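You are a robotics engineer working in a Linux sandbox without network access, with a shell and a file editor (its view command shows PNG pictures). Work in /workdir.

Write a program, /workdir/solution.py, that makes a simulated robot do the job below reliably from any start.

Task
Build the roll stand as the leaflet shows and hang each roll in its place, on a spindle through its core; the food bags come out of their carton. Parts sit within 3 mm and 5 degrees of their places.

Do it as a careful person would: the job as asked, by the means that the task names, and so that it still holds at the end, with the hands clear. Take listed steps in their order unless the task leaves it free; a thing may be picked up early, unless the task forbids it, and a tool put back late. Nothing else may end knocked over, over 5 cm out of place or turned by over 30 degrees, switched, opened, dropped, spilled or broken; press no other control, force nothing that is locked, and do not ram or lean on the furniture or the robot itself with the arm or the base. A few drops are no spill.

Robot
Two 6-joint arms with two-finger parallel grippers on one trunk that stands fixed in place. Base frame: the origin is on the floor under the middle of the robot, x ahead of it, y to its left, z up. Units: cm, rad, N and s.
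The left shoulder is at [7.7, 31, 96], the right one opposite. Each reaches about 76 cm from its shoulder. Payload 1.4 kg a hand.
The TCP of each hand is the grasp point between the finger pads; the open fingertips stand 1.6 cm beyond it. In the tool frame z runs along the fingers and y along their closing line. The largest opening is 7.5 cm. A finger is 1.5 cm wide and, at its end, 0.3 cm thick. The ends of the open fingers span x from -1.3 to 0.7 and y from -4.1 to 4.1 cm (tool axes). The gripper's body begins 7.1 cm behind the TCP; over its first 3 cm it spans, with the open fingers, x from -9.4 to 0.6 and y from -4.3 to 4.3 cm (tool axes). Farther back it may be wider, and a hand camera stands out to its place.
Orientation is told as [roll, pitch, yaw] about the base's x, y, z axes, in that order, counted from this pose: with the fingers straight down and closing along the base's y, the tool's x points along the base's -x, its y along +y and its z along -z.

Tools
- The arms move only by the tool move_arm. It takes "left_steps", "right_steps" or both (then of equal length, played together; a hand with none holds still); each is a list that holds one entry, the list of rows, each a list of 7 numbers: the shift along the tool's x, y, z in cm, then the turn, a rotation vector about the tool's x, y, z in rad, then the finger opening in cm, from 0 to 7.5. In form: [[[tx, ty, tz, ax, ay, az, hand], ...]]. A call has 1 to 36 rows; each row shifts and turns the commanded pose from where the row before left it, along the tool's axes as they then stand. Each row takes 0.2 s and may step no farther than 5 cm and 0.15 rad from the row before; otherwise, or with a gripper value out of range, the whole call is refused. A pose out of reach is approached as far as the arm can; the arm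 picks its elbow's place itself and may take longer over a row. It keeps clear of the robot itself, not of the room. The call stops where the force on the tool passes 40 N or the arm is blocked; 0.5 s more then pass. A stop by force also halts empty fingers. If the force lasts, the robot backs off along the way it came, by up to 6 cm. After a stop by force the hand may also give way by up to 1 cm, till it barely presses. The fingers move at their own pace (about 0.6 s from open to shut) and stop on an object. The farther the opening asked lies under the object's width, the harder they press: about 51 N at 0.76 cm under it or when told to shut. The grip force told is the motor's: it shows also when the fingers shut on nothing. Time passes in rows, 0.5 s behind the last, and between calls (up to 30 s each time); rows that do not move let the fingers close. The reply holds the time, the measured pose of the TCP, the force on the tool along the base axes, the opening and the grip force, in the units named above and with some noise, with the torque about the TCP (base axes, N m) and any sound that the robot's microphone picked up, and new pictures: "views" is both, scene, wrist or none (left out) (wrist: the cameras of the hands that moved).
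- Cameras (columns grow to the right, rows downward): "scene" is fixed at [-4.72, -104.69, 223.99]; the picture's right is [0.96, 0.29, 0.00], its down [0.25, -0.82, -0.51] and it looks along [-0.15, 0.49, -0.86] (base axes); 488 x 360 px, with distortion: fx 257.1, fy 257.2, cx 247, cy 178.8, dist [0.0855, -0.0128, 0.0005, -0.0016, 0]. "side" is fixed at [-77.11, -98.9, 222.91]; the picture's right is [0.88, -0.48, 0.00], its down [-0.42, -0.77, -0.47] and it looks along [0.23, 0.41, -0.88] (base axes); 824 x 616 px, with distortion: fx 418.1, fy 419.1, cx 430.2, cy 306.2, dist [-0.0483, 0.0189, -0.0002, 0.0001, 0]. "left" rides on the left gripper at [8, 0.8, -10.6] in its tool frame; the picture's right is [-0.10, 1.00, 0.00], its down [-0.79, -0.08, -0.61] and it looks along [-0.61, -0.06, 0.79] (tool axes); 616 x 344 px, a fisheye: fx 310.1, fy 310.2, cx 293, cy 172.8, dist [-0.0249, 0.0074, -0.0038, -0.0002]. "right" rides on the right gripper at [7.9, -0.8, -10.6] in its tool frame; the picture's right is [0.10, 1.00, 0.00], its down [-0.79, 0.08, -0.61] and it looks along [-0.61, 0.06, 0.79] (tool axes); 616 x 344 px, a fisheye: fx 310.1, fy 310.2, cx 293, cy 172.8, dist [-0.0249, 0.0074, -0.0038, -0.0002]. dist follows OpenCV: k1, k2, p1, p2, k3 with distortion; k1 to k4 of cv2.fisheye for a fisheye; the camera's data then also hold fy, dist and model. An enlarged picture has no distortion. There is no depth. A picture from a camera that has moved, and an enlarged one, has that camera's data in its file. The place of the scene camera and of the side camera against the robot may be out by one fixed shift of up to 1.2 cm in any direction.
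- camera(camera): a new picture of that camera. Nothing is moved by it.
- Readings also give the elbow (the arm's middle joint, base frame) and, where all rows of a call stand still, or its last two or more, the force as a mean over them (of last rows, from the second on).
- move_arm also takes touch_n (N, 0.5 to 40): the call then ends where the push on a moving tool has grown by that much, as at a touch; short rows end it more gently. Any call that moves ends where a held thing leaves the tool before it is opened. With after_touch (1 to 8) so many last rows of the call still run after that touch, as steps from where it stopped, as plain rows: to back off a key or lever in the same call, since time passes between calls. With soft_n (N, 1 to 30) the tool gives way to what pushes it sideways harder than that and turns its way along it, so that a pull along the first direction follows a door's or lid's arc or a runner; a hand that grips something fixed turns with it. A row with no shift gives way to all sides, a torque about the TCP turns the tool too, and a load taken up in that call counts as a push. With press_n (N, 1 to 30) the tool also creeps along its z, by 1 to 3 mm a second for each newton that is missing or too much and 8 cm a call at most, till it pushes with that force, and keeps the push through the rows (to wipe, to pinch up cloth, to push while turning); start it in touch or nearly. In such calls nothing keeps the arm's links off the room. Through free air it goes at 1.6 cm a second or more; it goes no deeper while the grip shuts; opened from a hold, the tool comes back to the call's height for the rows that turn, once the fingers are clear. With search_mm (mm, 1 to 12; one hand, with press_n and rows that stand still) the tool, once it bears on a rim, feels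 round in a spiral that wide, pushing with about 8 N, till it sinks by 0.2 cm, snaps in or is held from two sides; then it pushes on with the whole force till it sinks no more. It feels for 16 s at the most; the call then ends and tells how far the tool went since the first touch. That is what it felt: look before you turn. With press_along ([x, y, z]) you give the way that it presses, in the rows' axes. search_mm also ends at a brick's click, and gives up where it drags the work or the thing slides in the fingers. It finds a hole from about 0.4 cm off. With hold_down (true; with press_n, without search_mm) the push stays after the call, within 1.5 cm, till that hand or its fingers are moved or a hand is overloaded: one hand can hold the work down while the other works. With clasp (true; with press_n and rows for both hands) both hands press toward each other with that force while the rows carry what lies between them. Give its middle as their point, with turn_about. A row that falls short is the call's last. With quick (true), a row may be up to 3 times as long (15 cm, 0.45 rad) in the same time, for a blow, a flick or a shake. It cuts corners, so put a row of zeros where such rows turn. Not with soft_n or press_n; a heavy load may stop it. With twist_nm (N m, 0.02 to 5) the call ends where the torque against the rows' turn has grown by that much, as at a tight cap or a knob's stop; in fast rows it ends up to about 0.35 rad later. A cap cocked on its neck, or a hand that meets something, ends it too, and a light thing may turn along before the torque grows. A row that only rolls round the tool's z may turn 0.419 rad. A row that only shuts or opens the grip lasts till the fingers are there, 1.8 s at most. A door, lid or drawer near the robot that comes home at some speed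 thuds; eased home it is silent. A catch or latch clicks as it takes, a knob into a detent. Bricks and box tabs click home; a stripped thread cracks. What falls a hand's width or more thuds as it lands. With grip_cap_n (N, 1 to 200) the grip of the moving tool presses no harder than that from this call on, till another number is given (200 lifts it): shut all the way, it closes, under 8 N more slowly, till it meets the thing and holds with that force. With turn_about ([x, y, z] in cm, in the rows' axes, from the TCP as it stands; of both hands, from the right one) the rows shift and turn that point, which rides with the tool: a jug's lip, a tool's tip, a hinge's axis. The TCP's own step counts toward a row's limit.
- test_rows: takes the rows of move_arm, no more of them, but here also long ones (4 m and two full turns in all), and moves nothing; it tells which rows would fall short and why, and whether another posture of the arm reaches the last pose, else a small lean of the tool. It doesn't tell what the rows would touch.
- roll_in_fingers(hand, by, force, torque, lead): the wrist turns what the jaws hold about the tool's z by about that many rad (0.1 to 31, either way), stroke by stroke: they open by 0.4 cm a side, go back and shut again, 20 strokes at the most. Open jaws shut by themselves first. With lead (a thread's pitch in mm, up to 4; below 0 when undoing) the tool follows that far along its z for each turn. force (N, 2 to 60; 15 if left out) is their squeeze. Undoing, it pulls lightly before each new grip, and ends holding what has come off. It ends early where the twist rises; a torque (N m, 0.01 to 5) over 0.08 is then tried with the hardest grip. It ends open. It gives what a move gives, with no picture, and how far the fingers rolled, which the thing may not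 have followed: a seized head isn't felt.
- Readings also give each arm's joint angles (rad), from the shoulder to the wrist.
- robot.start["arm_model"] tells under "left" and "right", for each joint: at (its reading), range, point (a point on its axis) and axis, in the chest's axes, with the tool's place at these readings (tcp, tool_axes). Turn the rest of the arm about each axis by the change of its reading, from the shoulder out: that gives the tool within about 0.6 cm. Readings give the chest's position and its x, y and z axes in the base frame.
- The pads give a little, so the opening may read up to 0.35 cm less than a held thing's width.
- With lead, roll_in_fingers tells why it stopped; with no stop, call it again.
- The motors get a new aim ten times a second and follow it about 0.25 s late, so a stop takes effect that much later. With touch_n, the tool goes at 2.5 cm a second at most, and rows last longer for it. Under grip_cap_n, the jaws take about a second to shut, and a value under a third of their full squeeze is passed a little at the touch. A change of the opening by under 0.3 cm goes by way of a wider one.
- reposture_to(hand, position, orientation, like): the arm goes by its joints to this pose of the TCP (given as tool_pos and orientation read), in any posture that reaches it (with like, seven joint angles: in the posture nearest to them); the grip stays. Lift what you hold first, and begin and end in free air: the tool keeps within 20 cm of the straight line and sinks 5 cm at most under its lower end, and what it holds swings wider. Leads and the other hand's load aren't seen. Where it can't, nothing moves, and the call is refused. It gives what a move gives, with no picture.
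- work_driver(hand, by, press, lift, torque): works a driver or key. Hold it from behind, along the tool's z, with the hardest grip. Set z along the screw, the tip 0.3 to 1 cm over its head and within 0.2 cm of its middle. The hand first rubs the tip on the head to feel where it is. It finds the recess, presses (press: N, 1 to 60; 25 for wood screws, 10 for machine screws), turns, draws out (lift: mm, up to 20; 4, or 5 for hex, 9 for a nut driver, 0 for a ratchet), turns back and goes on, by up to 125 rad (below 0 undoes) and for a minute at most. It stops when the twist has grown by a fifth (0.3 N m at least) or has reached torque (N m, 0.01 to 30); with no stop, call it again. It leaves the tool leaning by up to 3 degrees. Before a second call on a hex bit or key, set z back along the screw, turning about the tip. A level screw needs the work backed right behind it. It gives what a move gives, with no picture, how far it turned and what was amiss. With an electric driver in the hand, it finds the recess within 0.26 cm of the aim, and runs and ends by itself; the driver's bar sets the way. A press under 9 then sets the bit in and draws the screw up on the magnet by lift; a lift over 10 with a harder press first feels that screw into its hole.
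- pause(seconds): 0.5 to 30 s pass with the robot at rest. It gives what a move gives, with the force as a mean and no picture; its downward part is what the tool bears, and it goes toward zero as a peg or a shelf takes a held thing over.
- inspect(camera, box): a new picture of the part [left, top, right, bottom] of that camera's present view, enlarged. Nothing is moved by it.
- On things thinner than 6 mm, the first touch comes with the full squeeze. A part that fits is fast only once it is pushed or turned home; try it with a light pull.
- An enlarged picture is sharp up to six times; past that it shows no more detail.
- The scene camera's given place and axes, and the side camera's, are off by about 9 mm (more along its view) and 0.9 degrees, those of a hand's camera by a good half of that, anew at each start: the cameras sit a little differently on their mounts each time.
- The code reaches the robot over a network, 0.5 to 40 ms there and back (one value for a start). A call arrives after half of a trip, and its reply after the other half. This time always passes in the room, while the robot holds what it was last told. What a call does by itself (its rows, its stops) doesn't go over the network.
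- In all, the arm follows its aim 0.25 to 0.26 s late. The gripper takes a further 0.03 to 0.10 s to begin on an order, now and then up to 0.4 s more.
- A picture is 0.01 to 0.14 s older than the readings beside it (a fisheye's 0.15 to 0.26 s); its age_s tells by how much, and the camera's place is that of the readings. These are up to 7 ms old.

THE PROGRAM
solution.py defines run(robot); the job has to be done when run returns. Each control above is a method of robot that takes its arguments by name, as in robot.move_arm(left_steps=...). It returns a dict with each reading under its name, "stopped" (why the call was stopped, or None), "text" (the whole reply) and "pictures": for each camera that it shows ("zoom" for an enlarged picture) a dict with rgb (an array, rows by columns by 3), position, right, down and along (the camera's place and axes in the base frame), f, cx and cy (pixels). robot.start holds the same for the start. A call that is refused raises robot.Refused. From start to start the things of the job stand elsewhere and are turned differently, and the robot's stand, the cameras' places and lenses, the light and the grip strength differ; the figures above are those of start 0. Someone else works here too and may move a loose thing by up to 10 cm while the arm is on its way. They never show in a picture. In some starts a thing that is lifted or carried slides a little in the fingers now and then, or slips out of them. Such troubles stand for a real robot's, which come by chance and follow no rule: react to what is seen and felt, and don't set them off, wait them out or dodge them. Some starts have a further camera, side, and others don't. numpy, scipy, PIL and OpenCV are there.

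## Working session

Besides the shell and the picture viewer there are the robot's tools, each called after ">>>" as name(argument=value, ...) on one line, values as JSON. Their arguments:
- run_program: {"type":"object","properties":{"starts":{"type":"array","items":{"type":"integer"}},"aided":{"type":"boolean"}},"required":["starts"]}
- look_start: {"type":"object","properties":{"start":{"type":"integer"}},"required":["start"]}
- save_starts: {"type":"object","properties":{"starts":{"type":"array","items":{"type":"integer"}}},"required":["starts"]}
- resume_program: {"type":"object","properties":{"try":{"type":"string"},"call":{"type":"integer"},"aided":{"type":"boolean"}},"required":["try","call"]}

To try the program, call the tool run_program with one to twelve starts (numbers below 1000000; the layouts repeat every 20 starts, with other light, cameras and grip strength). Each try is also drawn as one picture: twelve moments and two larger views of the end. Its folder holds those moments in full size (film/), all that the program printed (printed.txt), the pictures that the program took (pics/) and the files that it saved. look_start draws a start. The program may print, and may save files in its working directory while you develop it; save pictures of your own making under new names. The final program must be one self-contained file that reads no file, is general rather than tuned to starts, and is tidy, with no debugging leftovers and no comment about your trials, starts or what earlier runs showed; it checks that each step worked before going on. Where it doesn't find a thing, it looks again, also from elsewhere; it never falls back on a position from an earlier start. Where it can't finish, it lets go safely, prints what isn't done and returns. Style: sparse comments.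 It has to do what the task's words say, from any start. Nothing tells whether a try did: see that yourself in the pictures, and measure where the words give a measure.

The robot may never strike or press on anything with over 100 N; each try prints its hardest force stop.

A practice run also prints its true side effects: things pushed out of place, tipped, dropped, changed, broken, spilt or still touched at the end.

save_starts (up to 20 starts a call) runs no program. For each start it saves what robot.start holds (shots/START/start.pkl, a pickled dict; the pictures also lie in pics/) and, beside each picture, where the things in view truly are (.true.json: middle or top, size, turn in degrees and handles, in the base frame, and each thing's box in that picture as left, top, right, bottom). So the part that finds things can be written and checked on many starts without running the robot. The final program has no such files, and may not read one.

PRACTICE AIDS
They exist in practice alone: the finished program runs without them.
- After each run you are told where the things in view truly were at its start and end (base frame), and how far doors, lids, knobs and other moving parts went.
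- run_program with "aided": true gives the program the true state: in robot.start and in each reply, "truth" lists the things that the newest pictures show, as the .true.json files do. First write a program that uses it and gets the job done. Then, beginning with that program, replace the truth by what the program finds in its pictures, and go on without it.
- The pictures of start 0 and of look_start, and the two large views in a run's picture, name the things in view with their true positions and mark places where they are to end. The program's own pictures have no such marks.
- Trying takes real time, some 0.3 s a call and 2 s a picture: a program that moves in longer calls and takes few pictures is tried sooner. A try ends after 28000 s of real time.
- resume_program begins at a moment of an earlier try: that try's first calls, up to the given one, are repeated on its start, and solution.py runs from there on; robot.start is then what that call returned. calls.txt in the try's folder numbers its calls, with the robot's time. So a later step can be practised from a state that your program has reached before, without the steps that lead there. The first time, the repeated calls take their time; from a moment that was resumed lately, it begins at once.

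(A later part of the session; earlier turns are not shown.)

View /workdir/v/m.png

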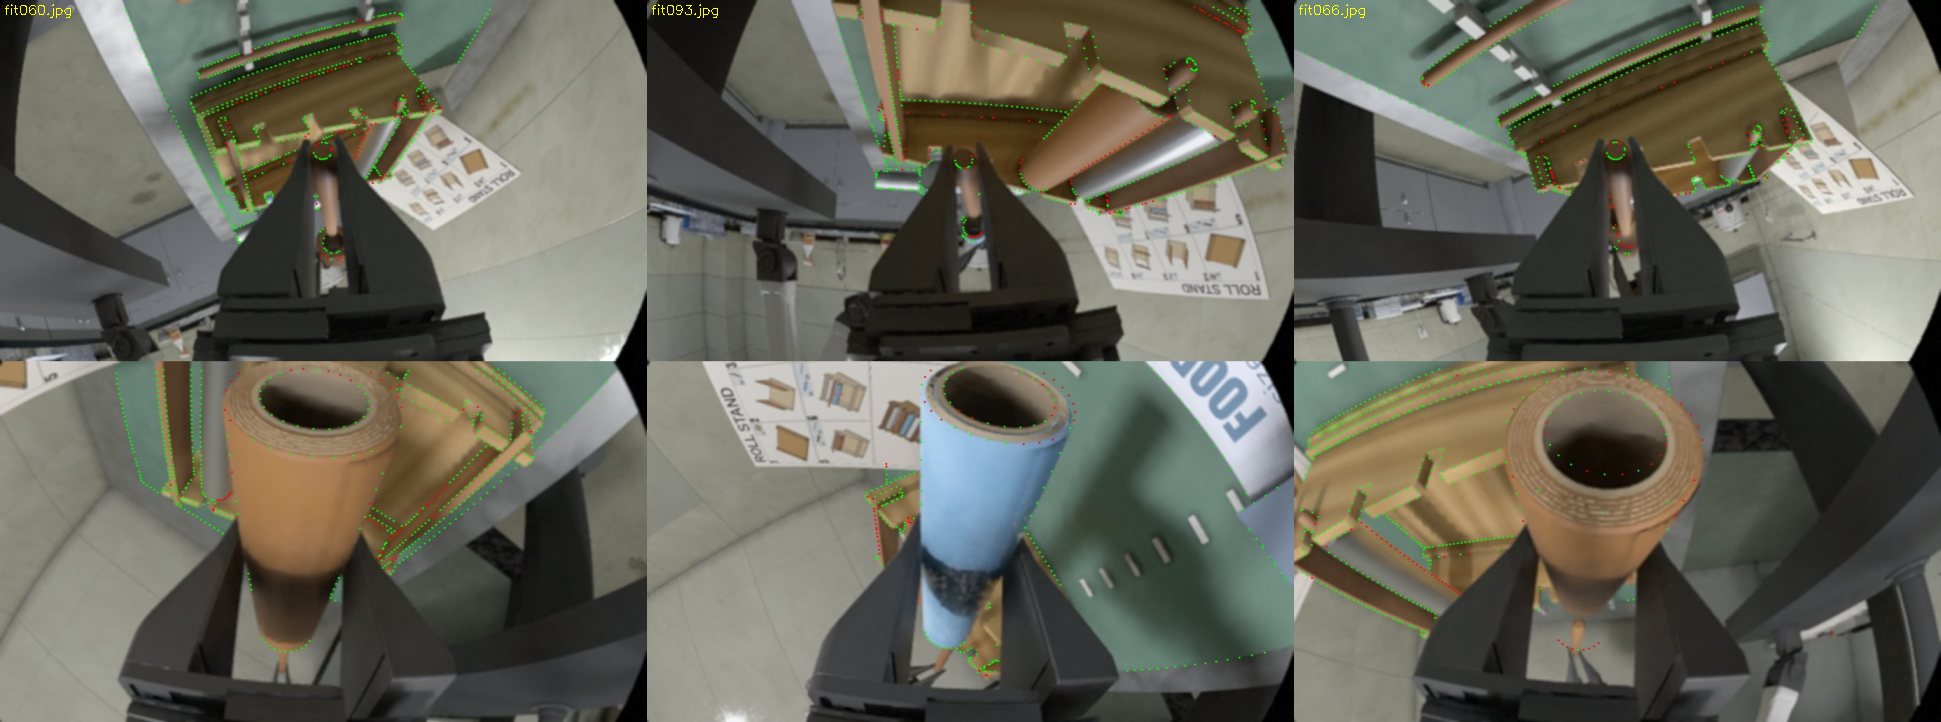

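```bash
cd /workdir && wc -l src/* && cp -r src src_ctx10 && cat src/i_rolls.py
```

```text
   190 src/a_math.py
   217 src/b_shapes.py
   306 src/c_vision.py
   148 src/d_hand.py
   252 src/e_cell.py
   101 src/f_search.py
   404 src/f_sight.py
   343 src/g_skills.py
   171 src/h_job.py
   299 src/i_rolls.py
   143 src/j_run.py
  2574 total


# ---------------------------------------------------------------- the rolls

SPINS = np.linspace(-1, 1, 21)
IN_CARTON = shift(-5.7, 0, 2.25)
HALF_OUT, DRAWN = shift(-9.8, 0, 2.25), shift(CARTON.low[0] - ROLL_HALF - 1.0, 0, 2.45)
SPINDLE_GRIPS = grips((-12.3, -6.1), (0.4, 1.1, 1.4), LEANS[3:], (-0.6, -0.3, 0, 0.3, 0.6), best=(-12.3, 0.6), weights=(0.08, 1.5))
END_GRIP = grips(-12.3, 0.4, 0.7)[0][0]
SECOND_XS = (-6.5, -6, -5.5, -5, -4.5, -4)
IN_CORE = spread(0.6, 0.12, 0.06, 0, 0.1, 0.5)


class Berth(Slot):
    """Where a roll hangs on its spindle."""

    def __init__(self, name, x, seat):
        super().__init__(f"{name} roll", name, shift(x, 0, FLOOR + seat + SPINDLE_R - CORE_PLAY) @ ACROSS)
        self.depth, self.marks = panel_top(x + 1) - seat, apply(self.places, [(12.2, 0, CORE_PLAY + SPINDLE_R)])[:, 0]

    def spun(self):
        """The hanging roll's poses, turned about its axis."""
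        return (self.places[:, None] @ turn(X, SPINS)).reshape(-1, 4, 4)


def draw_grips(place, xs):
    """Grips on a roll at this place in the carton that keep the fingers off the carton's mouth."""
    grasps, cost = grips(xs, 0.4, LEANS, best=(xs[-1], 0.45))
    keep = clearance(apply(place @ grasps, finger_skin(4.0)), [Part("carton", CARTON, shift())]) > 1.1
    return grasps[keep], cost[keep]


class Hanger(Builder):
    """Threads the rolls on their spindles and hangs them."""

    def __init__(self, robot):
        super().__init__(robot)
        self.berths = [Berth(*item) for item in zip(ROLLS, SPINDLE_X[::-1], SPINDLE_SEATS[::-1])]
        self.slots, self.carton = self.slots + self.berths, None

    def vacate(self, slot):
        if slot in self.berths and slot.parts:
            roll, spindle = slot.parts
            spindle.put(spindle.pose, roll)
        super().vacate(slot)

    def rest(self, spindle, roll):
        """Lets the spindle lie on the bottom of the core. Returns how far it is off the roll's middle."""
        x = (inv(roll.pose) @ spindle.pose)[0, 3]
        spindle.put(unspun(roll.pose) @ shift(x, 0, -CORE_PLAY), roll)
        return x

    def show(self, hand, near):
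        """Goes to a pose near this one at which each camera sees the other hand's load well."""
        other = self.other(hand)
        poses = along(RANDOM.uniform(-13, 13, (900, 3))) @ near
        q, room = hand.solve(poses)
        merit = -0.02 * apart(near, poses) - 0.1 * self.overhang(poses @ hand.held.place)
        for viewer, viewer_at, holder, holder_at in ((hand, poses, other, other.pose), (other, other.pose, hand, poses)):
            p = apply(inv(viewer_at @ viewer.camera.place) @ holder_at @ holder.held.place, holder.held.shape.skin[::5])
            free = in_sight(viewer.camera.pose, p.reshape(-1, 3), self.limbs(viewer)).reshape(p.shape[:2])
            merit += np.log((viewer.lens.shows(p, 10) * free * np.minimum(1, 20 / np.linalg.norm(p, axis=2))).mean(1) + 0.03)
        order = np.argsort(-merit + 99 * (room < 0.05))[:80]
        self.go(hand, poses[order[np.argmax(self.gaps(hand, q[order]) > 3)]])

    def line_up(self, roll, grasp, start):
        """Holds the roll where the left hand, with this grip, can run a spindle into it from this far off.

        Returns the spindle's axes in the roll's, and how near to the middle the hands let it get.
        """
        axes, xs = turn(Z, np.pi) @ turn(X, np.linspace(-1.75, 1.75, 11)), np.arange(0, -8.5, -0.1)
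        tools = (roll.pose @ axes[:, None] @ shift(xs) @ grasp).reshape(-1, 4, 4)
        fingers = finger_skin(4 * SPINDLE_R)
        free = clearance(apply(tools, fingers), [roll], far=1.0) > 0.2
        free &= clearance(apply(tools, np.vstack([fingers, PALM.skin])), self.right.body, far=2.5) > 2.1
        free = free.reshape(len(axes), -1)
        axes, stops = axes[free.any(1)], xs[free[free.any(1)].argmax(1)]
        axes, stops = np.tile(axes, (3, 1, 1)), np.maximum(np.r_[stops, stops - 0.4, stops - 2], xs[-1])
        ways = axes[:, None] @ shift(np.linspace(-start - 2, stops, 4).T) @ grasp
        holds = np.tile(inv(roll.place), (len(ways), 1, 1, 1))
        found = len(ways) and self.meeting((self.right, holds), (self.left, ways), 0.8 * stops)
        if not found:
            raise Trouble(f"the hands find no place to thread the {roll.name} roll")
        pose, way = found
        if self.left.held:
            self.go(self.left, pose @ ways[way, 0])
        self.go(self.right, self.carrying(self.right, pose))
        return axes[way], stops[way]

    def run_in(self, roll, spindle, axis, stop):
        """Pushes the held spindle along the core up to the stop, and leaves it there."""
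        hand = self.left
        end, rested = raised(roll.pose @ axis @ shift(stop), -0.2), self.right.pose
        while apart(spindle.pose, end, 0) > 1.5:
            share = min(1.0, 9.0 / apart(spindle.pose, end, 0))
            target = self.carrying(hand, nudge(end, (1 - share) * offset(end, spindle.pose) * np.eye(6)[0]))
            self.slide(hand, target, pace=0.9, free=False)
            if apart(hand.pose, target, 10) > 1.8 or apart(self.right.pose, rested, 10) > 1.4:
                self.slide(hand, self.carrying(hand, roll.pose @ axis @ shift(-27)), pace=1.0, free=False)
                raise Trouble(f"the spindle does not run into the {roll.name} roll")
        self.slide(hand, self.carrying(hand, end), pace=0.4, free=False)
        self.let_go(hand, roll)
        spindle.doubt = IN_CORE
        return self.rest(spindle, roll)

    def thread(self, roll, spindle):
        left, start = self.left, ROLL_HALF + SPINDLE_HALF + 3.0
        self.forward(roll)
        self.forward(spindle)
        axis, stop = self.line_up(roll, inv(spindle.place), start)
        for _ in range(3):
            self.show(left, self.carrying(left, roll.pose @ axis @ shift(8 - start)))
            fit = self.recheck(self.hands, {roll: unsure(roll), spindle: unsure(spindle)})
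            if not fit or fit.support([spindle])[0] > 45:
                break
        if not fit:
            raise Trouble(f"the {roll.name} roll or its spindle has shifted in the fingers")
        self.go(left, self.carrying(left, roll.pose @ axis @ shift(-start)))
        for _ in range(3):
            self.settle(left, self.carrying(left, roll.pose @ axis @ shift(-start)), 0.25, 22)
            if not self.recheck(self.hands, {roll: roll.doubt + 0.1 * unsure(roll)}):
                raise Trouble(f"the {roll.name} roll has shifted in the fingers")
            if np.hypot(*apply(inv(roll.pose) @ spindle.pose, [SPINDLE_HALF, 0, 0])[1:]) < 0.35:
                break
        return self.run_in(roll, spindle, axis, stop)

    def centre(self, roll, spindle):
        """Takes the spindle by the end that stands out, with a slimmer grip, and pushes it on."""
        axis, stop = self.line_up(roll, END_GRIP, abs(self.rest(spindle, roll)) + 3)
        x = self.rest(spindle, roll)
        spindle.put(along(-CORE_PLAY * Z) @ roll.pose @ shift(x) @ axis, roll)
        self.take(self.left, spindle, END_GRIP)
        return self.run_in(roll, spindle, axis, stop)

    def hang(self, hand, berth):
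        roll, observer = hand.held, self.other(hand)
        spindle, = self.contents(roll)
        ease = self.ease(hand, roll, self.base.pose @ berth.spun(), inv(roll.place))
        side, spin = divmod(np.argmax(2 * ease - 0.5 * np.tile(abs(SPINS), 2)), len(SPINS))
        place, clear, eyes = berth.places[side], 2 * CORE_PLAY + berth.depth, []
        self.reframe(roll, roll.pose @ turn(X, -SPINS[spin]))

        def at(x, z):
            return self.carrying(hand, self.base.pose @ place @ shift(x, 0, z))

        def observe():
            spots = [grid((6, 10, 12, 13), (-1, 1), (2.3, 4)), grid((10.5, 12.2, 13), (-0.6, 0.6), 1.0)]
            self.watch(observer, [apply(self.base.pose @ place, np.column_stack(spot)) for spot in spots], span=(18, 28),
                       steep=0.6, unlike=eyes, avoid=hand.ghost(at(0, 0)) + [Part("", roll.shape, place, self.base)])
            eyes.append(observer.camera.pose)

        self.go(hand, at(0, clear + 2.5))
        observe()
        self.rest(spindle, roll)
        doubts = {roll: unsure(roll), spindle: IN_CORE, self.base: NUDGED}
        self.align(hand, raised(place, clear + 1.2), 0.4, doubts)
        for attempt in range(6):
            off = self.rest(spindle, roll)
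            x = np.clip(-off, -0.45, 0.45)
            if offset(self.base.pose @ place, roll.pose)[2] > clear:
                self.settle(hand, at(x, clear + 0.6), 0.15, way=-0.5 * Z)
            else:
                self.settle(hand, at(x, 2 * CORE_PLAY + 0.7), 0.1, 3, way=-0.4 * Z)
            self.slide(hand, at(x, CORE_PLAY), pace=0.5, free=False)
            off += offset(self.base.pose @ place, roll.pose)[0]
            spindle.put(self.base.pose @ place @ shift(off, 0, CORE_PLAY), self.base)
            lowered = {roll: 0.3 * unsure(roll), spindle: IN_PLACE, self.base: 4 * SEEN}
            shown = self.examine(berth, [hand, observer], lowered)
            if not shown:
                observe()
                shown = self.examine(berth, [hand, observer], lowered)
            ends = apply(inv(self.base.pose @ place) @ spindle.pose, [(-GROOVE_Y, 0, 0), (GROOVE_Y, 0, 0)]) - (0, 0, CORE_PLAY)
            seated = shown and np.abs(ends[:, 1:]).max() < 0.55
            if seated and abs(ends[:, 0].mean()) < 0.11 + 0.02 * attempt:
                break
            if seated:
                self.slide(hand, at(np.clip(ends[:, 0].mean(), -0.45, 0.45), CORE_PLAY), pace=0.4, free=False)
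            self.rest(spindle, roll)
            self.slide(hand, raised(hand.pose, CORE_PLAY + 0.9 if seated else clear + 0.5), pace=0.6, free=False)
            if not seated:
                self.align(hand, raised(place, clear + 1.2), 0.3, doubts)
        else:
            self.slide(hand, raised(hand.pose, clear + 1))
            raise Trouble(f"the spindle of the {berth.label} does not settle in its slots")
        for attempt in range(4):
            self.settle(hand, at(0, 0.3), 0.07, 2, way=-0.4 * Z)
            self.examine(berth, [hand, observer], {roll: 0.1 * unsure(roll), self.base: 2 * SEEN})
            if abs(offset(self.base.pose @ place, roll.pose)[0]) < 0.08 + 0.02 * attempt:
                break
        self.let_go(hand, self.base)
        roll.place = place @ shift(offset(place, roll.place)[0])
        berth.parts = {roll: place, spindle: raised(place, CORE_PLAY)}
        self.audit(berth, [observer, hand])

    def in_carton(self, part):
        """Whether a part reaches into the carton."""
        return (self.carton in self.things and part.name == "white"
                and clearance(apply(part.pose, part.shape.skin)[None], [self.carton])[0] < -0.4)

    def stow(self, roll):
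        roll.holder, roll.place = self.carton, shift(apply(inv(self.carton.pose), roll.pose[:3, 3])[0], *IN_CARTON[1:3, 3])

    def strokes(self, roll, goals):
        """The merit and the grip of each stroke that draws the roll out: by its end at first, then near its middle."""
        if self.way_out(self.carton.pose[None])[0] < 0.4:
            return [NO_WAY]
        here, half_out, drawn = (self.carton.pose @ place[None] for place in (roll.place, HALF_OUT, DRAWN))
        if roll.place[0, 3] < HALF_OUT[0, 3] + 0.6:
            return [self.choose(self.right, roll, draw_grips(roll.place, SECOND_XS), [here, drawn, *goals])]
        return [self.choose(self.right, roll, draw_grips(roll.place, (-9, -8.5)), [here, half_out]),
                self.choose(self.right, roll, draw_grips(HALF_OUT, SECOND_XS), [half_out, drawn, *goals])]

    def way_out(self, poses):
        """With the carton at each of these poses, how far the roll stays from other things as it comes out."""
        skin = apply(np.array([DRAWN, raised(DRAWN, 4)]), ROLLS["white"].skin).reshape(-1, 3)
        return clearance(apply(poses, skin), self.obstacles(self.carton), far=1.5)

    def carton_place(self, roll, goals):
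        """A free place near by at which the roll can be drawn out."""
        carton = self.carton
        x, y, yaw = RANDOM.uniform((-6, -42, -0.8), (9, -24, 2.0), (4000, 3)).T
        here, places = carton.place, flat_pose(x, y, 0, yaw)
        places = places[clearance(apply(self.board.pose @ places, carton.shape.skin), self.obstacles(carton), far=1.0) > 0.9]
        places = places[self.way_out(self.board.pose @ places) > 0.8]
        feet = apply(places, box(CARTON.low[0], CARTON.high[0], -2.7, 2.7, 0, 0))
        places = places[(ground(feet[..., 0] - 0.5, feet[..., 1] - 0.5) == 0).all(1)]
        ease = self.ease(self.right, roll, (self.board.pose @ places @ DRAWN)[:, None], draw_grips(HALF_OUT, [-5.5])[0][::3]).max(1)
        ways = [NO_WAY]
        toil = 0.02 * apart(here, places, 10) + 0.1 * self.overhang(self.board.pose @ places @ DRAWN)
        for k in np.argsort(toil - 1.2 * ease)[:60:3]:
            place = places[k]
            carton.place = place
            merit = min(merit for merit, _ in self.strokes(roll, goals))
            carton.place = here
            ways.append((min(merit, self.carton_grip(place)[0]) - toil[k], place))
        return best_of(ways)[1]

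    def carton_grip(self, place):
        stages = [self.carton.pose[None], (self.board.pose @ place)[None]]
        return self.choose(self.right, self.carton, usual_grips(self.carton), stages)

    def move_carton(self, place):
        merit, grasp = NO_WAY if place is None else self.carton_grip(place)
        if np.isinf(merit):
            raise Trouble("the carton cannot be moved")
        self.take(self.right, self.carton, grasp)
        self.lift(self.right)
        self.put_down(self.right, place[None])

    def unpack(self, roll, goals):
        """Draws the roll out of its carton, which is first set where there is room for that."""
        hand, carton = self.right, self.carton
        if min(merit for merit, _ in self.strokes(roll, goals)) < 0.5:
            self.move_carton(self.carton_place(roll, goals))
        for _ in range(3):
            (merit, grasp), *more = self.strokes(roll, goals)
            if np.isinf(merit):
                break
            self.take(hand, roll, grasp)
            start, end = hand.pose, carton.pose @ (raised(HALF_OUT, 0.15) @ shift(-0.2) if more else DRAWN)
            self.watch(self.left, ends_of(carton), span=(26, 45), avoid=hand.ghost(self.carrying(hand, end)))
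            self.slide(hand, raised(start, 0.15), self.carrying(hand, end), pace=0.8)
            if not self.recheck(self.hands, {carton: FOUND}) or apart(roll.pose, end, 5) > 1.5:
                self.slide(hand, raised(start, 0.15), pace=0.8)
                self.let_go(hand, carton)
                self.forget(carton)
                raise Trouble("the food bags do not come out of their carton")
            if not more:
                return self.lift(hand)
            self.let_go(hand, carton)
            self.stow(roll)
        raise Trouble("the food bags cannot be reached in their carton")

    def load(self, berth):
        """Brings a roll and a spindle together and hangs them."""
        if not self.named(berth.name):
            raise Trouble(f"the {berth.label} is missing")
        (roll,), goals = self.named(berth.name), [self.base.pose @ berth.spun()]
        if self.right.held is roll and not self.serves(self.right, goals):
            self.put_back(self.right)
        if self.packed(roll):
            self.unpack(roll, goals)
        errands = [(roll, self.plan(roll, usual_grips(roll), goals, [self.right])[1])]
        if not self.contents(roll):
            free = [spindle for spindle in self.named("spindle") if spindle.holder in self.hands] or [
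                spindle for spindle in self.named("spindle") if spindle.holder in (self.board, self.base) and not self.slot_of(spindle)]
            if not free:
                raise Trouble("a spindle is missing")
            _, steps, spindle = best_of([(*self.plan(spindle, SPINDLE_GRIPS, [], [self.left]), spindle) for spindle in free])
            errands.append((spindle, steps))
        for part, steps in sorted(errands, key=lambda errand: -len(errand[1] or ())):
            self.fetch(part, steps)
        if not self.contents(roll):
            self.thread(roll, self.left.held)
        spindle, = self.contents(roll)
        self.forward(roll)
        if self.rest(spindle, roll) > 0.9:
            self.centre(roll, spindle)
        self.hang(self.right, berth)
```

```bash
cd /workdir && cat src/f_sight.py
```

```text
# ---------------------------------------------------------------- finding

# How unsure a part's pose is: when it has just been seen, when it may have been nudged, and when it has been found.
SEEN = spread(0.06, 0.06, 0.02, 0.05, 0.05, 0.2)
NUDGED = spread(0.35, 0.3, 0.06, 0.2, 0.2, 1.2)
FOUND = spread(0.9, 0.5, 0.06, 0.2, 0.2, 2.0)
ROLLING = spread(0, 0, 0.1, 0, 0.5, 0)
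DROPPED = spread(0, 0, 0.5, 8.0, 2.5, 0)
ASTRAY = spread(0.9, 0.9, 0.9, 1.5, 1.5, 1.5)
GRIPPED = spread(0.3, 0.08, 0.3, 0.8, 2.0, 0.7)
REGIONS = [(-20, 14, -58, -34), (-20, 16, -42, -14), (-17, 17, -17, 17), (-17, 17, 14, 44), (-17, 20, 38, 57),
           (12, 36, 0, 44)]
CONTAINERS = {"white": ["carton"], "spindle": list(ROLLS)}


def racked(board):
    """The parts that the board's racks hold."""
    places = [("panel", PANEL, RACK_PANELS, 0.3), ("rail", RAIL, RACK_RAILS, 0.8), ("spindle", SPINDLE, RACK_SPINDLES, 1.8)]
    return [Part(name, shape, shift(0, y, z), board) for name, shape, ys, z in places for y in ys]


def laid_out(board):
    """The loose things at the places that the board has for them."""
    rolls = [Part(name, shape, shift(0, CRADLES[name], shape.radius), board) for name, shape in ROLLS.items()]
    return [Part("base", BASE, shift(), board), Part("carton", CARTON, shift(0.3, CRADLES["white"]), board)] + rolls[:3]


def rests(part):
    """The places in the board's racks and cradles for a part of this kind."""
    if part.name in ROLLS:
        return shift(0, list(CRADLES.values())[:3], part.shape.radius)
    return np.array([other.place for other in racked(None) + laid_out(None) if other.name == part.name])


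def lying(part, cov):
    """A covariance in level axes, told in the axes of a part that may lie on its side."""
    return carried(cov, inv(unspun(part.pose)) @ part.pose)


def unsure(part):
    """How far a part may be from where it was last seen, if it has crept a little."""
    crept = carried(GRIPPED, part.place) if isinstance(part.holder, Hand) else lying(part, NUDGED)
    return crept if part.doubt is None else crept + part.doubt


def loosened(part, cov):
    """A round part has no turn about its axis to find, but may lie a little higher or lower."""
    if not isinstance(part.shape, Rod):
        return cov
    return (cov + ROLLING) * np.outer([1, 1, 1, 0, 1, 1], [1, 1, 1, 0, 1, 1])


def likeness(part, views, parts):
    """How far the pixels that should show a part have its colour, up to 1. White is told from silver by its light."""
    colours, lights = [np.zeros(1)], [np.zeros(1)]
    for view in views:
        uv = view.grid(4).reshape(-1, 2)
        uv = uv[cast(view.pose, view.rays(uv), [part])[1] == 0]
        uv = uv[cast(view.pose, view.rays(uv), [part] + parts + view.blockers)[1] == 0]
        colours.append(sample(view.colours, uv) @ (AKIN[part.shape.colours].max(0) > 0.55))
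        green = view.rgb[view.colours[..., GREEN] > 0.7]
        if len(green) > 500:
            lights.append(sample(view.rgb, uv)[:, 1] / np.percentile(green[:, 1], 70))
    white = np.clip((np.percentile(np.concatenate(lights), 30) - 0.9) / 0.35, 0, 1)
    return min(1, np.concatenate(colours).mean() / 0.5) * {"white": white, "silver": 1 - white}.get(part.name, 1)


class Watcher(Cell):
    """Finds the things, and keeps track of them and of the hands."""

    def __init__(self, robot):
        super().__init__(robot)
        self.recent = []

    def forget(self, part):
        super().forget(part)
        self.recent = []

    def parts(self):
        return self.still() + self.limbs(*self.hands)

    def named(self, name):
        return [thing for thing in self.things if thing.name == name]

    def shoot(self, *hands, balance=False):
        rows = {hand.name + "_steps": [[[0.0] * 6 + [hand.opening]]] for hand in hands}
        pictures = self.call("move_arm", views="wrist", **rows)["pictures"]
        for hand in hands:
            self.check_hold(hand)
            hand.gains = white_balance(pictures[hand.name]) if balance else hand.gains
        return [View(pictures[hand.name], hand.camera, hand.gains) for hand in hands]

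    def enlarge(self, hand, box):
        zoom = self.robot.inspect(camera=hand.name, box=np.asarray(box, int).tolist())["pictures"]["zoom"]
        return View(zoom, hand.camera, hand.gains)

    def close_ups(self, hands, points):
        """New views from these hands, and enlarged ones of the points that they have in plain sight."""
        views = self.shoot(*hands)
        for hand in hands:
            p = apply(inv(hand.camera.pose), points)
            for point in p[hand.lens.shows(p, 15) & in_sight(hand.camera.pose, p, self.parts())]:
                half = np.clip(1300 / np.linalg.norm(point), 52, 110)
                middle = np.clip(hand.lens.pixels(point), half, hand.lens.size - half)
                views.append(self.enlarge(hand, np.r_[middle - half, middle + half]))
        return views

    def look(self, hands, loose=(), views=None):
        """Fits the hands and the loose parts to new pictures; loose tells what is unsure beyond the usual."""
        views = views or self.shoot(*hands)
        wanted, loose = [self.board] + self.things, dict(loose)
        shown = [thing for thing in self.things if thing.doubt is not None and any(
            view.shows(apply(inv(view.pose) @ thing.pose, thing.shape.skin)).any() for view in views)]
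        doubts = {thing: loosened(thing, loose.get(thing, thing.doubt)) for thing in shown + list(loose)}
        fit = Fit(views, self.parts(), wanted, {**{hand: hand.doubt() for hand in hands}, **doubts})
        fit.good = True
        for hand, view in zip(hands, views):
            count, share = fit.support([part for part in wanted if not part.rides(hand)], view)
            if count > 30 and share > 0.6:
                hand.learn(fit.doubt(hand))
            else:
                fit.good = False
        for thing in doubts:
            count, share = fit.support([part for part in self.things if part.rides(thing)])
            if share > 0.5 and count > 15 and (fit.good or thing in loose):
                thing.doubt = fit.doubt(thing) + SEEN
            elif thing not in loose:
                fit.undo(thing)
        return fit

    def recheck(self, hands, doubts, views=None):
        """Looks at parts. Returns the fit if each is about where it was thought to be; wider doubts get a second go."""
        views, movers = views or self.shoot(*hands), [*doubts, *hands]
        before = [mover.place for mover in movers]
        for scale in (1, 9):
            fit = self.look(hands, {part: scale * doubt for part, doubt in doubts.items()}, views)
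            if all(fit.shows(part) for part in doubts):
                return fit
            for mover, place in zip(movers, before):
                mover.place = place
        return None

    def vantages(self, hand, groups, span=(19, 32), margin=3.0, steep=0.5, unlike=(), avoid=()):
        """Tool poses from which this hand's camera sees each group of points, the best first."""
        points = np.vstack(groups)
        share = block_diag(*[np.full((len(group), 1), 1 / len(group)) for group in groups])
        middle, count = points.mean(0), 3000
        bearing = np.arctan2(*(middle - hand.shoulder())[1::-1])
        yaw, tip, lean = RANDOM.uniform((-1.9, -0.6, -0.4), (1.9, 0.6, 0.9), (count, 3)).T
        poses = turn(Z, bearing + yaw) @ turn(X, tip) @ turn(Y, -lean) @ FINGERS_DOWN
        aim = hand.lens.rays(hand.lens.centre + RANDOM.uniform((-190, -125), (190, -10), (count, 2)))
        seen = apply(hand.camera.place, aim * RANDOM.uniform(*span, (count, 1)))
        poses[:, :3, 3] = middle - np.einsum("nij,nj->ni", poses[:, :3, :3], seen)
        q, room = hand.solve(poses)
        keep = (room > 0.06) & (poses[:, 2, 3] > BOARD_Z + margin)
        poses, q = np.concatenate([hand.pose[None], poses[keep]]), np.vstack([hand.q, q[keep]])
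        eyes = poses @ hand.camera.place
        p = apply(inv(eyes), points)
        worth = hand.lens.shows(p, 12) * np.minimum(1.0, span[0] / np.linalg.norm(p, axis=2))
        worth *= np.clip(unit(eyes[:, None, :3, 3] - points)[..., 2] / steep, 0, 1) ** 3
        worth *= in_sight(hand.camera.pose, p.reshape(-1, 3), self.limbs(hand)).reshape(worth.shape)
        toil = 0.002 * np.linalg.norm((q - hand.q) * JOINT_LEVERS, axis=1)
        for eye in unlike:
            toil += 0.6 * np.exp(-np.linalg.norm(eyes[:, :3, 3] - eye[:3, 3], axis=1) / 10)

        def merit(k):
            return np.log(worth[k] @ share + 0.02).mean(-1) - toil[k]

        order = []
        for some in np.array_split(np.argsort(-merit(np.arange(len(q)))), len(q) // 150 + 1):
            if len(order) < 50:
                some = some[self.gaps(hand, q[some], parts=self.limbs(self.other(hand)) + list(avoid), far=4.5) > 4]
                order += list(some[self.gaps(hand, q[some], parts=self.still(), far=margin + 0.5) > margin])
        if not order:
            raise Trouble(f"the {hand.name} camera has no place to look from")
        order = order[:70]
        screens = self.still() + self.limbs(self.other(hand)) + list(avoid)
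        for k in order:
            worth[k] *= in_sight(eyes[k], p[k], screens)
        return poses[order][np.argsort(-merit(order))]

    def watch(self, hand, groups, **options):
        """Goes to the best vantage point to which there is a way."""
        goals = self.vantages(hand, groups, **options)
        goal = next((goal for goal in goals[::4] if self.route(hand, goal, 1.5) is not None), goals[0])
        if apart(goal, hand.pose) > 0.1:
            self.travel(hand, goal)

    def patch(self, x0, x1, y0, y1):
        """Points over a part of the table, given in the board's axes."""
        x, y = grid(np.linspace(x0, x1, 5), np.linspace(y0, y1, 6))
        return apply(self.board.pose, np.c_[x, y, np.full(len(x), 3.0)])

    def calibrate(self, hand, view):
        """Finds how the camera sits on its mount, from the outline of the fingers. Tells whether it did."""
        marks = outline(view, hand.body, hand.fingers)
        points = apply(inv(view.pose), marks["point"])
        out = 2.5 * marks["normal"] * marks["lit"][:, None]
        light = np.log(view.rgb.mean(-1) + 8)

        def contrast(d):
            uv = view.pixels(points - d[:, None])
            return np.tanh(sample(light, uv + out) - sample(light, uv - out)).mean(1)

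        hand.camera.place = hand.camera.place @ along(climb(contrast, [1.8] * 3))
        uv = outline(view, hand.body, hand.fingers)["uv"]
        (left, top), (right, bottom) = np.clip([uv.min(0) - 12, uv.max(0) + 12], 0, view.size)
        middle = (left + right) // 2
        views = [view, self.enlarge(hand, (left, top, middle, bottom)), self.enlarge(hand, (middle, top, right, bottom))]
        fit = Fit(views, hand.body, hand.fingers, {hand.camera: spread(0.15, 0.15, 0.3, 0.1, 0.1, 0.4)})
        return fit.support(hand.fingers)[1] > 0.65

    def sight_board(self, hand, view, guess, widths):
        """Roughly where the board lies and how the camera is tilted, by the colours; and how well they match."""
        eye, uv = view.pose, view.grid(9).reshape(-1, 2)
        rays = view.rays(uv)
        keep = np.isinf(cast(eye, rays, self.limbs(*self.hands))[0]) & (rays @ eye[2, :3] < -0.25) & (rays[:, 2] > 0.5)
        rays, seen = rays[keep], sample(view.colours, uv[keep]).argmax(1)
        ahead = eye[:3, :3] @ unit(np.array([0, -0.3, 1]))
        pivot = along(eye[:3, 3] + ahead * (BOARD_Z - eye[2, 3]) / ahead[2])
        nominal = Part("board", BOARD, shift())
        fixed = [nominal, Part("leaflet", LEAFLET, shift())] + racked(nominal)
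        spots = np.column_stack(grid(np.arange(-30, 50, 0.8), np.arange(-80, 80, 0.8), 0.0))

        def chances(source, scene):
            colour = cast(along(source), unit(spots - source), scene)[2].reshape(100, 200)
            return (AKIN / AKIN.sum(1, keepdims=True))[np.where(colour == OTHER, GREY, colour)]

        def score(d):
            camera = inv(nudge(pivot, d) @ inv(pivot) @ guess) @ eye
            slant = rays @ np.swapaxes(camera[:, :3, :3], 1, 2)
            ground = camera[:, None, :2, 3] - slant[..., :2] / slant[..., 2:] * camera[:, None, 2:3, 3]
            cell = np.clip(((ground - spots[0, :2]) / 0.8).round(), 0, (99, 199)).astype(int)
            return odds[cell[..., 0], cell[..., 1], seen].mean(1)

        for blur, widths in ((2.5, [*widths[:2], 0.1, 0.01, 0.01, widths[2]]), (1.2, [4, 4, 2.5, 0.1, 0.1, 0.1]),
                             (0.7, [2, 2, 1.5, 0.05, 0.05, 0.05])):
            bare, full = (chances((inv(guess) @ eye)[:3, 3], scene) for scene in (fixed, fixed + laid_out(nominal)))
            loose = cv2.GaussianBlur(np.maximum(full - bare, 0), (0, 0), 4)
            chance = cv2.GaussianBlur(bare, (0, 0), blur) * (1 - loose.sum(-1, keepdims=True)) + loose
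            odds = np.log(chance + 0.02)
            best = climb(score, widths)
            merit, guess = score(best[None])[0], nudge(pivot, best) @ inv(pivot) @ guess
        level = nudge(along(eye[:3, 3]), np.r_[0, 0, 0, np.cross(guess[:3, 2], Z)]) @ along(-eye[:3, 3])
        board = flat_pose(*(level @ guess)[:2, 3], BOARD_Z, heading(level @ guess))
        return board, board @ inv(guess) @ eye, merit

    def locate(self, hand, view):
        """Searches widely, by the edges, for the pose of the hand that took a view. Returns its support and the pose."""
        anchors = [part for part in [self.board] + self.things if not part.rides(hand)]
        start, tries = hand.place, []
        for step in self.board.pose @ shift(*grid((0, -2.5, 2.5), (0, -3.3, 3.3, -6.6, 6.6))) @ inv(self.board.pose):
            hand.place = step @ start
            fit = Fit([view], self.parts(), anchors, {hand: ASTRAY})
            (count, share), board_share = fit.support(anchors), fit.support([self.board])[1]
            tries.append((share * (count > 100 and board_share > 0.6), hand.place))
            if tries[-1][0] > 0.88:
                break
        hand.place = start
        return best_of(tries)

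    def take_bearings(self, hand, first):
        """Calibrates a camera and ties its hand to the board. The first hand also fixes the board's place."""
        self.jaws(hand, 6.0)
        tried, calibrated = [], False
        for _ in range(5):
            strips = [self.patch(-17, 14, *ys) for ys in ((-46, -36), (-20, 20), (20, 36), (36, 46))]
            self.watch(hand, strips, span=(36, 48), margin=7.0, steep=0.7, unlike=tried)
            view, = self.shoot(hand, balance=True)
            calibrated = calibrated or self.calibrate(hand, view)
            tried.append(view.pose)
            board, eye, _ = self.sight_board(hand, view, self.board.pose, (6, 6, 0.12))
            self.board.place = board if first else self.board.place
            hand.place = self.board.pose @ inv(board) @ eye @ inv(hand.camera.place)
            share, place = self.locate(hand, view)
            if calibrated and share > 0.72:
                back = along(first * (eye - place @ hand.camera.place)[:3, 3] * (1, 1, 0))
                self.board.place = back @ self.board.place
                hand.restart(back @ place)
                self.look([hand], views=[view])
                return view.frozen(self.limbs(*self.hands))
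            hand.place = hand.pose_at(hand.q)
        raise Trouble(f"the {hand.name} camera does not find the board")

    def candidates(self, part, views):
        """Likely places with their doubts, which are wider for a part that lies on other things."""
        search = Search(part.shape, views, self.still(), self.board.pose)
        for stance in turn(X, [0, np.pi / 2, -np.pi / 2][:3 if part.shape in (PANEL, RAIL) else 1]):
            for place in search.likely(stance, 5):
                low = apply(place, part.shape.skin)[:, 2].min() < ground(*place[:2, 3]) + 0.2
                yield place, FOUND + DROPPED * (not low or abs(place[2, 0]) > 0.01)

    def family(self, part):
        """A part and what is fixed in it."""
        return [part] + [thing for thing in self.things + self.missing if thing.holder is part and thing.doubt is None]

    def try_place(self, part, views, doubt):
        """Fits a part to frozen views, and tells how well it shows there, up to about 1."""
        family, worth = self.family(part), {}
        others = [other for other in self.still() if other not in family]
        for view in views:
            p = apply(inv(view.pose) @ part.pose, part.shape.skin[::3])
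            worth[view] = (view.shows(p) * in_sight(view.pose, p, others + view.blockers) / np.linalg.norm(p, axis=1)).mean()
        views = [view for view in sorted(views, key=worth.get)[-3:] if worth[view] > 0.3 * max(worth.values())]
        if not views:
            return 0.0
        doubts = {part: loosened(part, doubt), **{view.camera: spread(*[0.05] * 3, *[0.1] * 3) for view in views}}
        fit = Fit(views, others + family, family, doubts)
        for view in views:
            fit.undo(view.camera)
        (count, share), (ends, end_share) = (fit.support(family, across=a, clear=0.2) for a in (False, True))
        part.doubt = fit.doubt(part) + 4 * SEEN
        merit = 0.7 * share * min(1, count / 30) + 0.3 * end_share * min(1, ends / 8)
        return merit * (0.5 + 0.5 * likeness(part, views, others + family[1:]))

    def plausible(self, part):
        """Whether a part rests on something, and does not run through another thing."""
        skin = apply(part.pose, part.shape.skin)[None]
        spine = apply(part.pose, (part.shape.low + part.shape.high) / 2 + np.linspace(-9, 9, 37)[:, None] * X)[None]
        solid = [thing for thing in self.things if thing.name not in CONTAINERS.get(part.name, ())]
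        twin = any(np.linalg.norm((inv(other.pose) @ part.pose)[1:3, 3]) < 0.8 for other in self.named(part.name))
        return (not twin and clearance(skin, solid)[0] > -0.45 and clearance(spine, solid)[0] > 0
                and clearance(skin, self.fixtures + self.things)[0] < 0.8)

    def detect(self, part, views, guesses):
        """Looks for a missing part in these views, first at the guessed places. Tells whether it is there.

        A faint likeness counts only when much of the table has been seen.
        """
        least = np.interp(len(views), (2, 8), (0.8, 0.6))
        holder, tries = part.holder, [(least, part.place, part.doubt)]
        part.holder = self.board
        for group in ([(place, FOUND) for place in guesses], self.candidates(part, views)):
            for part.place, doubt in group:
                merit = self.try_place(part, views, lying(part, doubt))
                tries.append((merit * self.plausible(part), part.place, part.doubt))
                if tries[-1][0] > 0.9:
                    break
            if best_of(tries)[0] > 0.8:
                break
        merit, part.place, part.doubt = best_of(tries)
        part.holder = self.board if merit > least else holder
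        return merit > least

    def relocate(self, part, views, bias):
        """Searches these views for a part that has pivoted in the fingers or has slid along itself."""
        views = [view.frozen([limb for limb in self.limbs(*self.hands) if not limb.rides(part)]) for view in views]
        searches = [grid(0, np.arange(-10, 10.1, 2))]
        if part.holder in self.hands:
            searches.insert(0, grid(np.radians(np.arange(-63, 64, 7)), 0))
        for pivots, slides in searches:
            start, doubt, tries = part.place, 5 * unsure(part), [(0.45, part.place, part.doubt)]
            for pivot, slide in zip(pivots, slides):
                part.place = turn(Y, pivot) @ start @ shift(slide)
                merit = self.try_place(part, views, doubt) + bias * (pivot == slide == 0)
                tries.append((merit, part.place, part.doubt))
            _, part.place, part.doubt = best_of(tries)

    def scan(self, region, hands=None):
        """Adds a view of this part of the table to the recent ones. A hand that has gone astray is found again."""
        patch = self.patch(*region)
        hand = min(hands or self.hands, key=lambda h: np.linalg.norm(patch.mean(0) - h.shoulder()) + 25 * bool(h.held))
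        if not hand.held:
            self.jaws(hand, OPEN)
        self.make_room(hand, (along(patch.mean(0) + 15 * Z) @ FINGERS_DOWN)[None])
        self.watch(hand, [patch], span=(28, 44), margin=5.0, steep=0.85, unlike=[view.pose for view in self.recent])
        fit = self.look([hand])
        count, share = fit.support([part for part in fit.wanted if not part.rides(hand)])
        if count > 100 and share < 0.68:
            better, place = self.locate(hand, fit.views[0])
            if better > share + 0.15:
                hand.restart(place)
                fit = self.look([hand], views=fit.views)
        if fit.good:
            self.recent = self.recent[-11:] + [fit.views[0].frozen(self.limbs(*self.hands))]

    def find(self, part, guesses):
        """Looks for a missing part in the recent views, then from one place after another, outward from the first guess."""
        x, y = np.clip(guesses[0][:2, 3], (-6, -48), (12, 44))
        regions = sorted(REGIONS, key=lambda r: abs(np.mean(r[2:]) - y))
        for region in [(x - 16, x + 16, y - 13, y + 13)] * 2 + regions + regions[:3] + [None]:
            if self.recent and self.detect(part, self.recent, guesses):
                family = self.family(part)
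                self.things += family
                self.missing = [thing for thing in self.missing if thing not in family]
                return True
            if region:
                self.scan(region)
        return False

    def find_board(self):
        guess = flat_pose(47, 0, BOARD_Z, 0)
        sights = [self.sight_board(hand, hand.lens, guess, (22, 28, 0.25)) for hand in self.hands]
        self.board.place = max(sights, key=lambda sight: sight[2])[0]
        self.things = racked(self.board)
        self.recent = [self.take_bearings(self.left, True), self.take_bearings(self.right, False)]

    def place_trunk(self):
        """The room's axes are tied to the board; this puts the robot's body where the shoulders are in them."""
        left, right = self.left.shoulder(), self.right.shoulder()
        middle = (left + right - self.left.chain.points[0] - self.right.chain.points[0]) / 2
        self.trunk.place = flat_pose(*middle[:2], 0, np.arctan2(right[0] - left[0], left[1] - right[1]))
```

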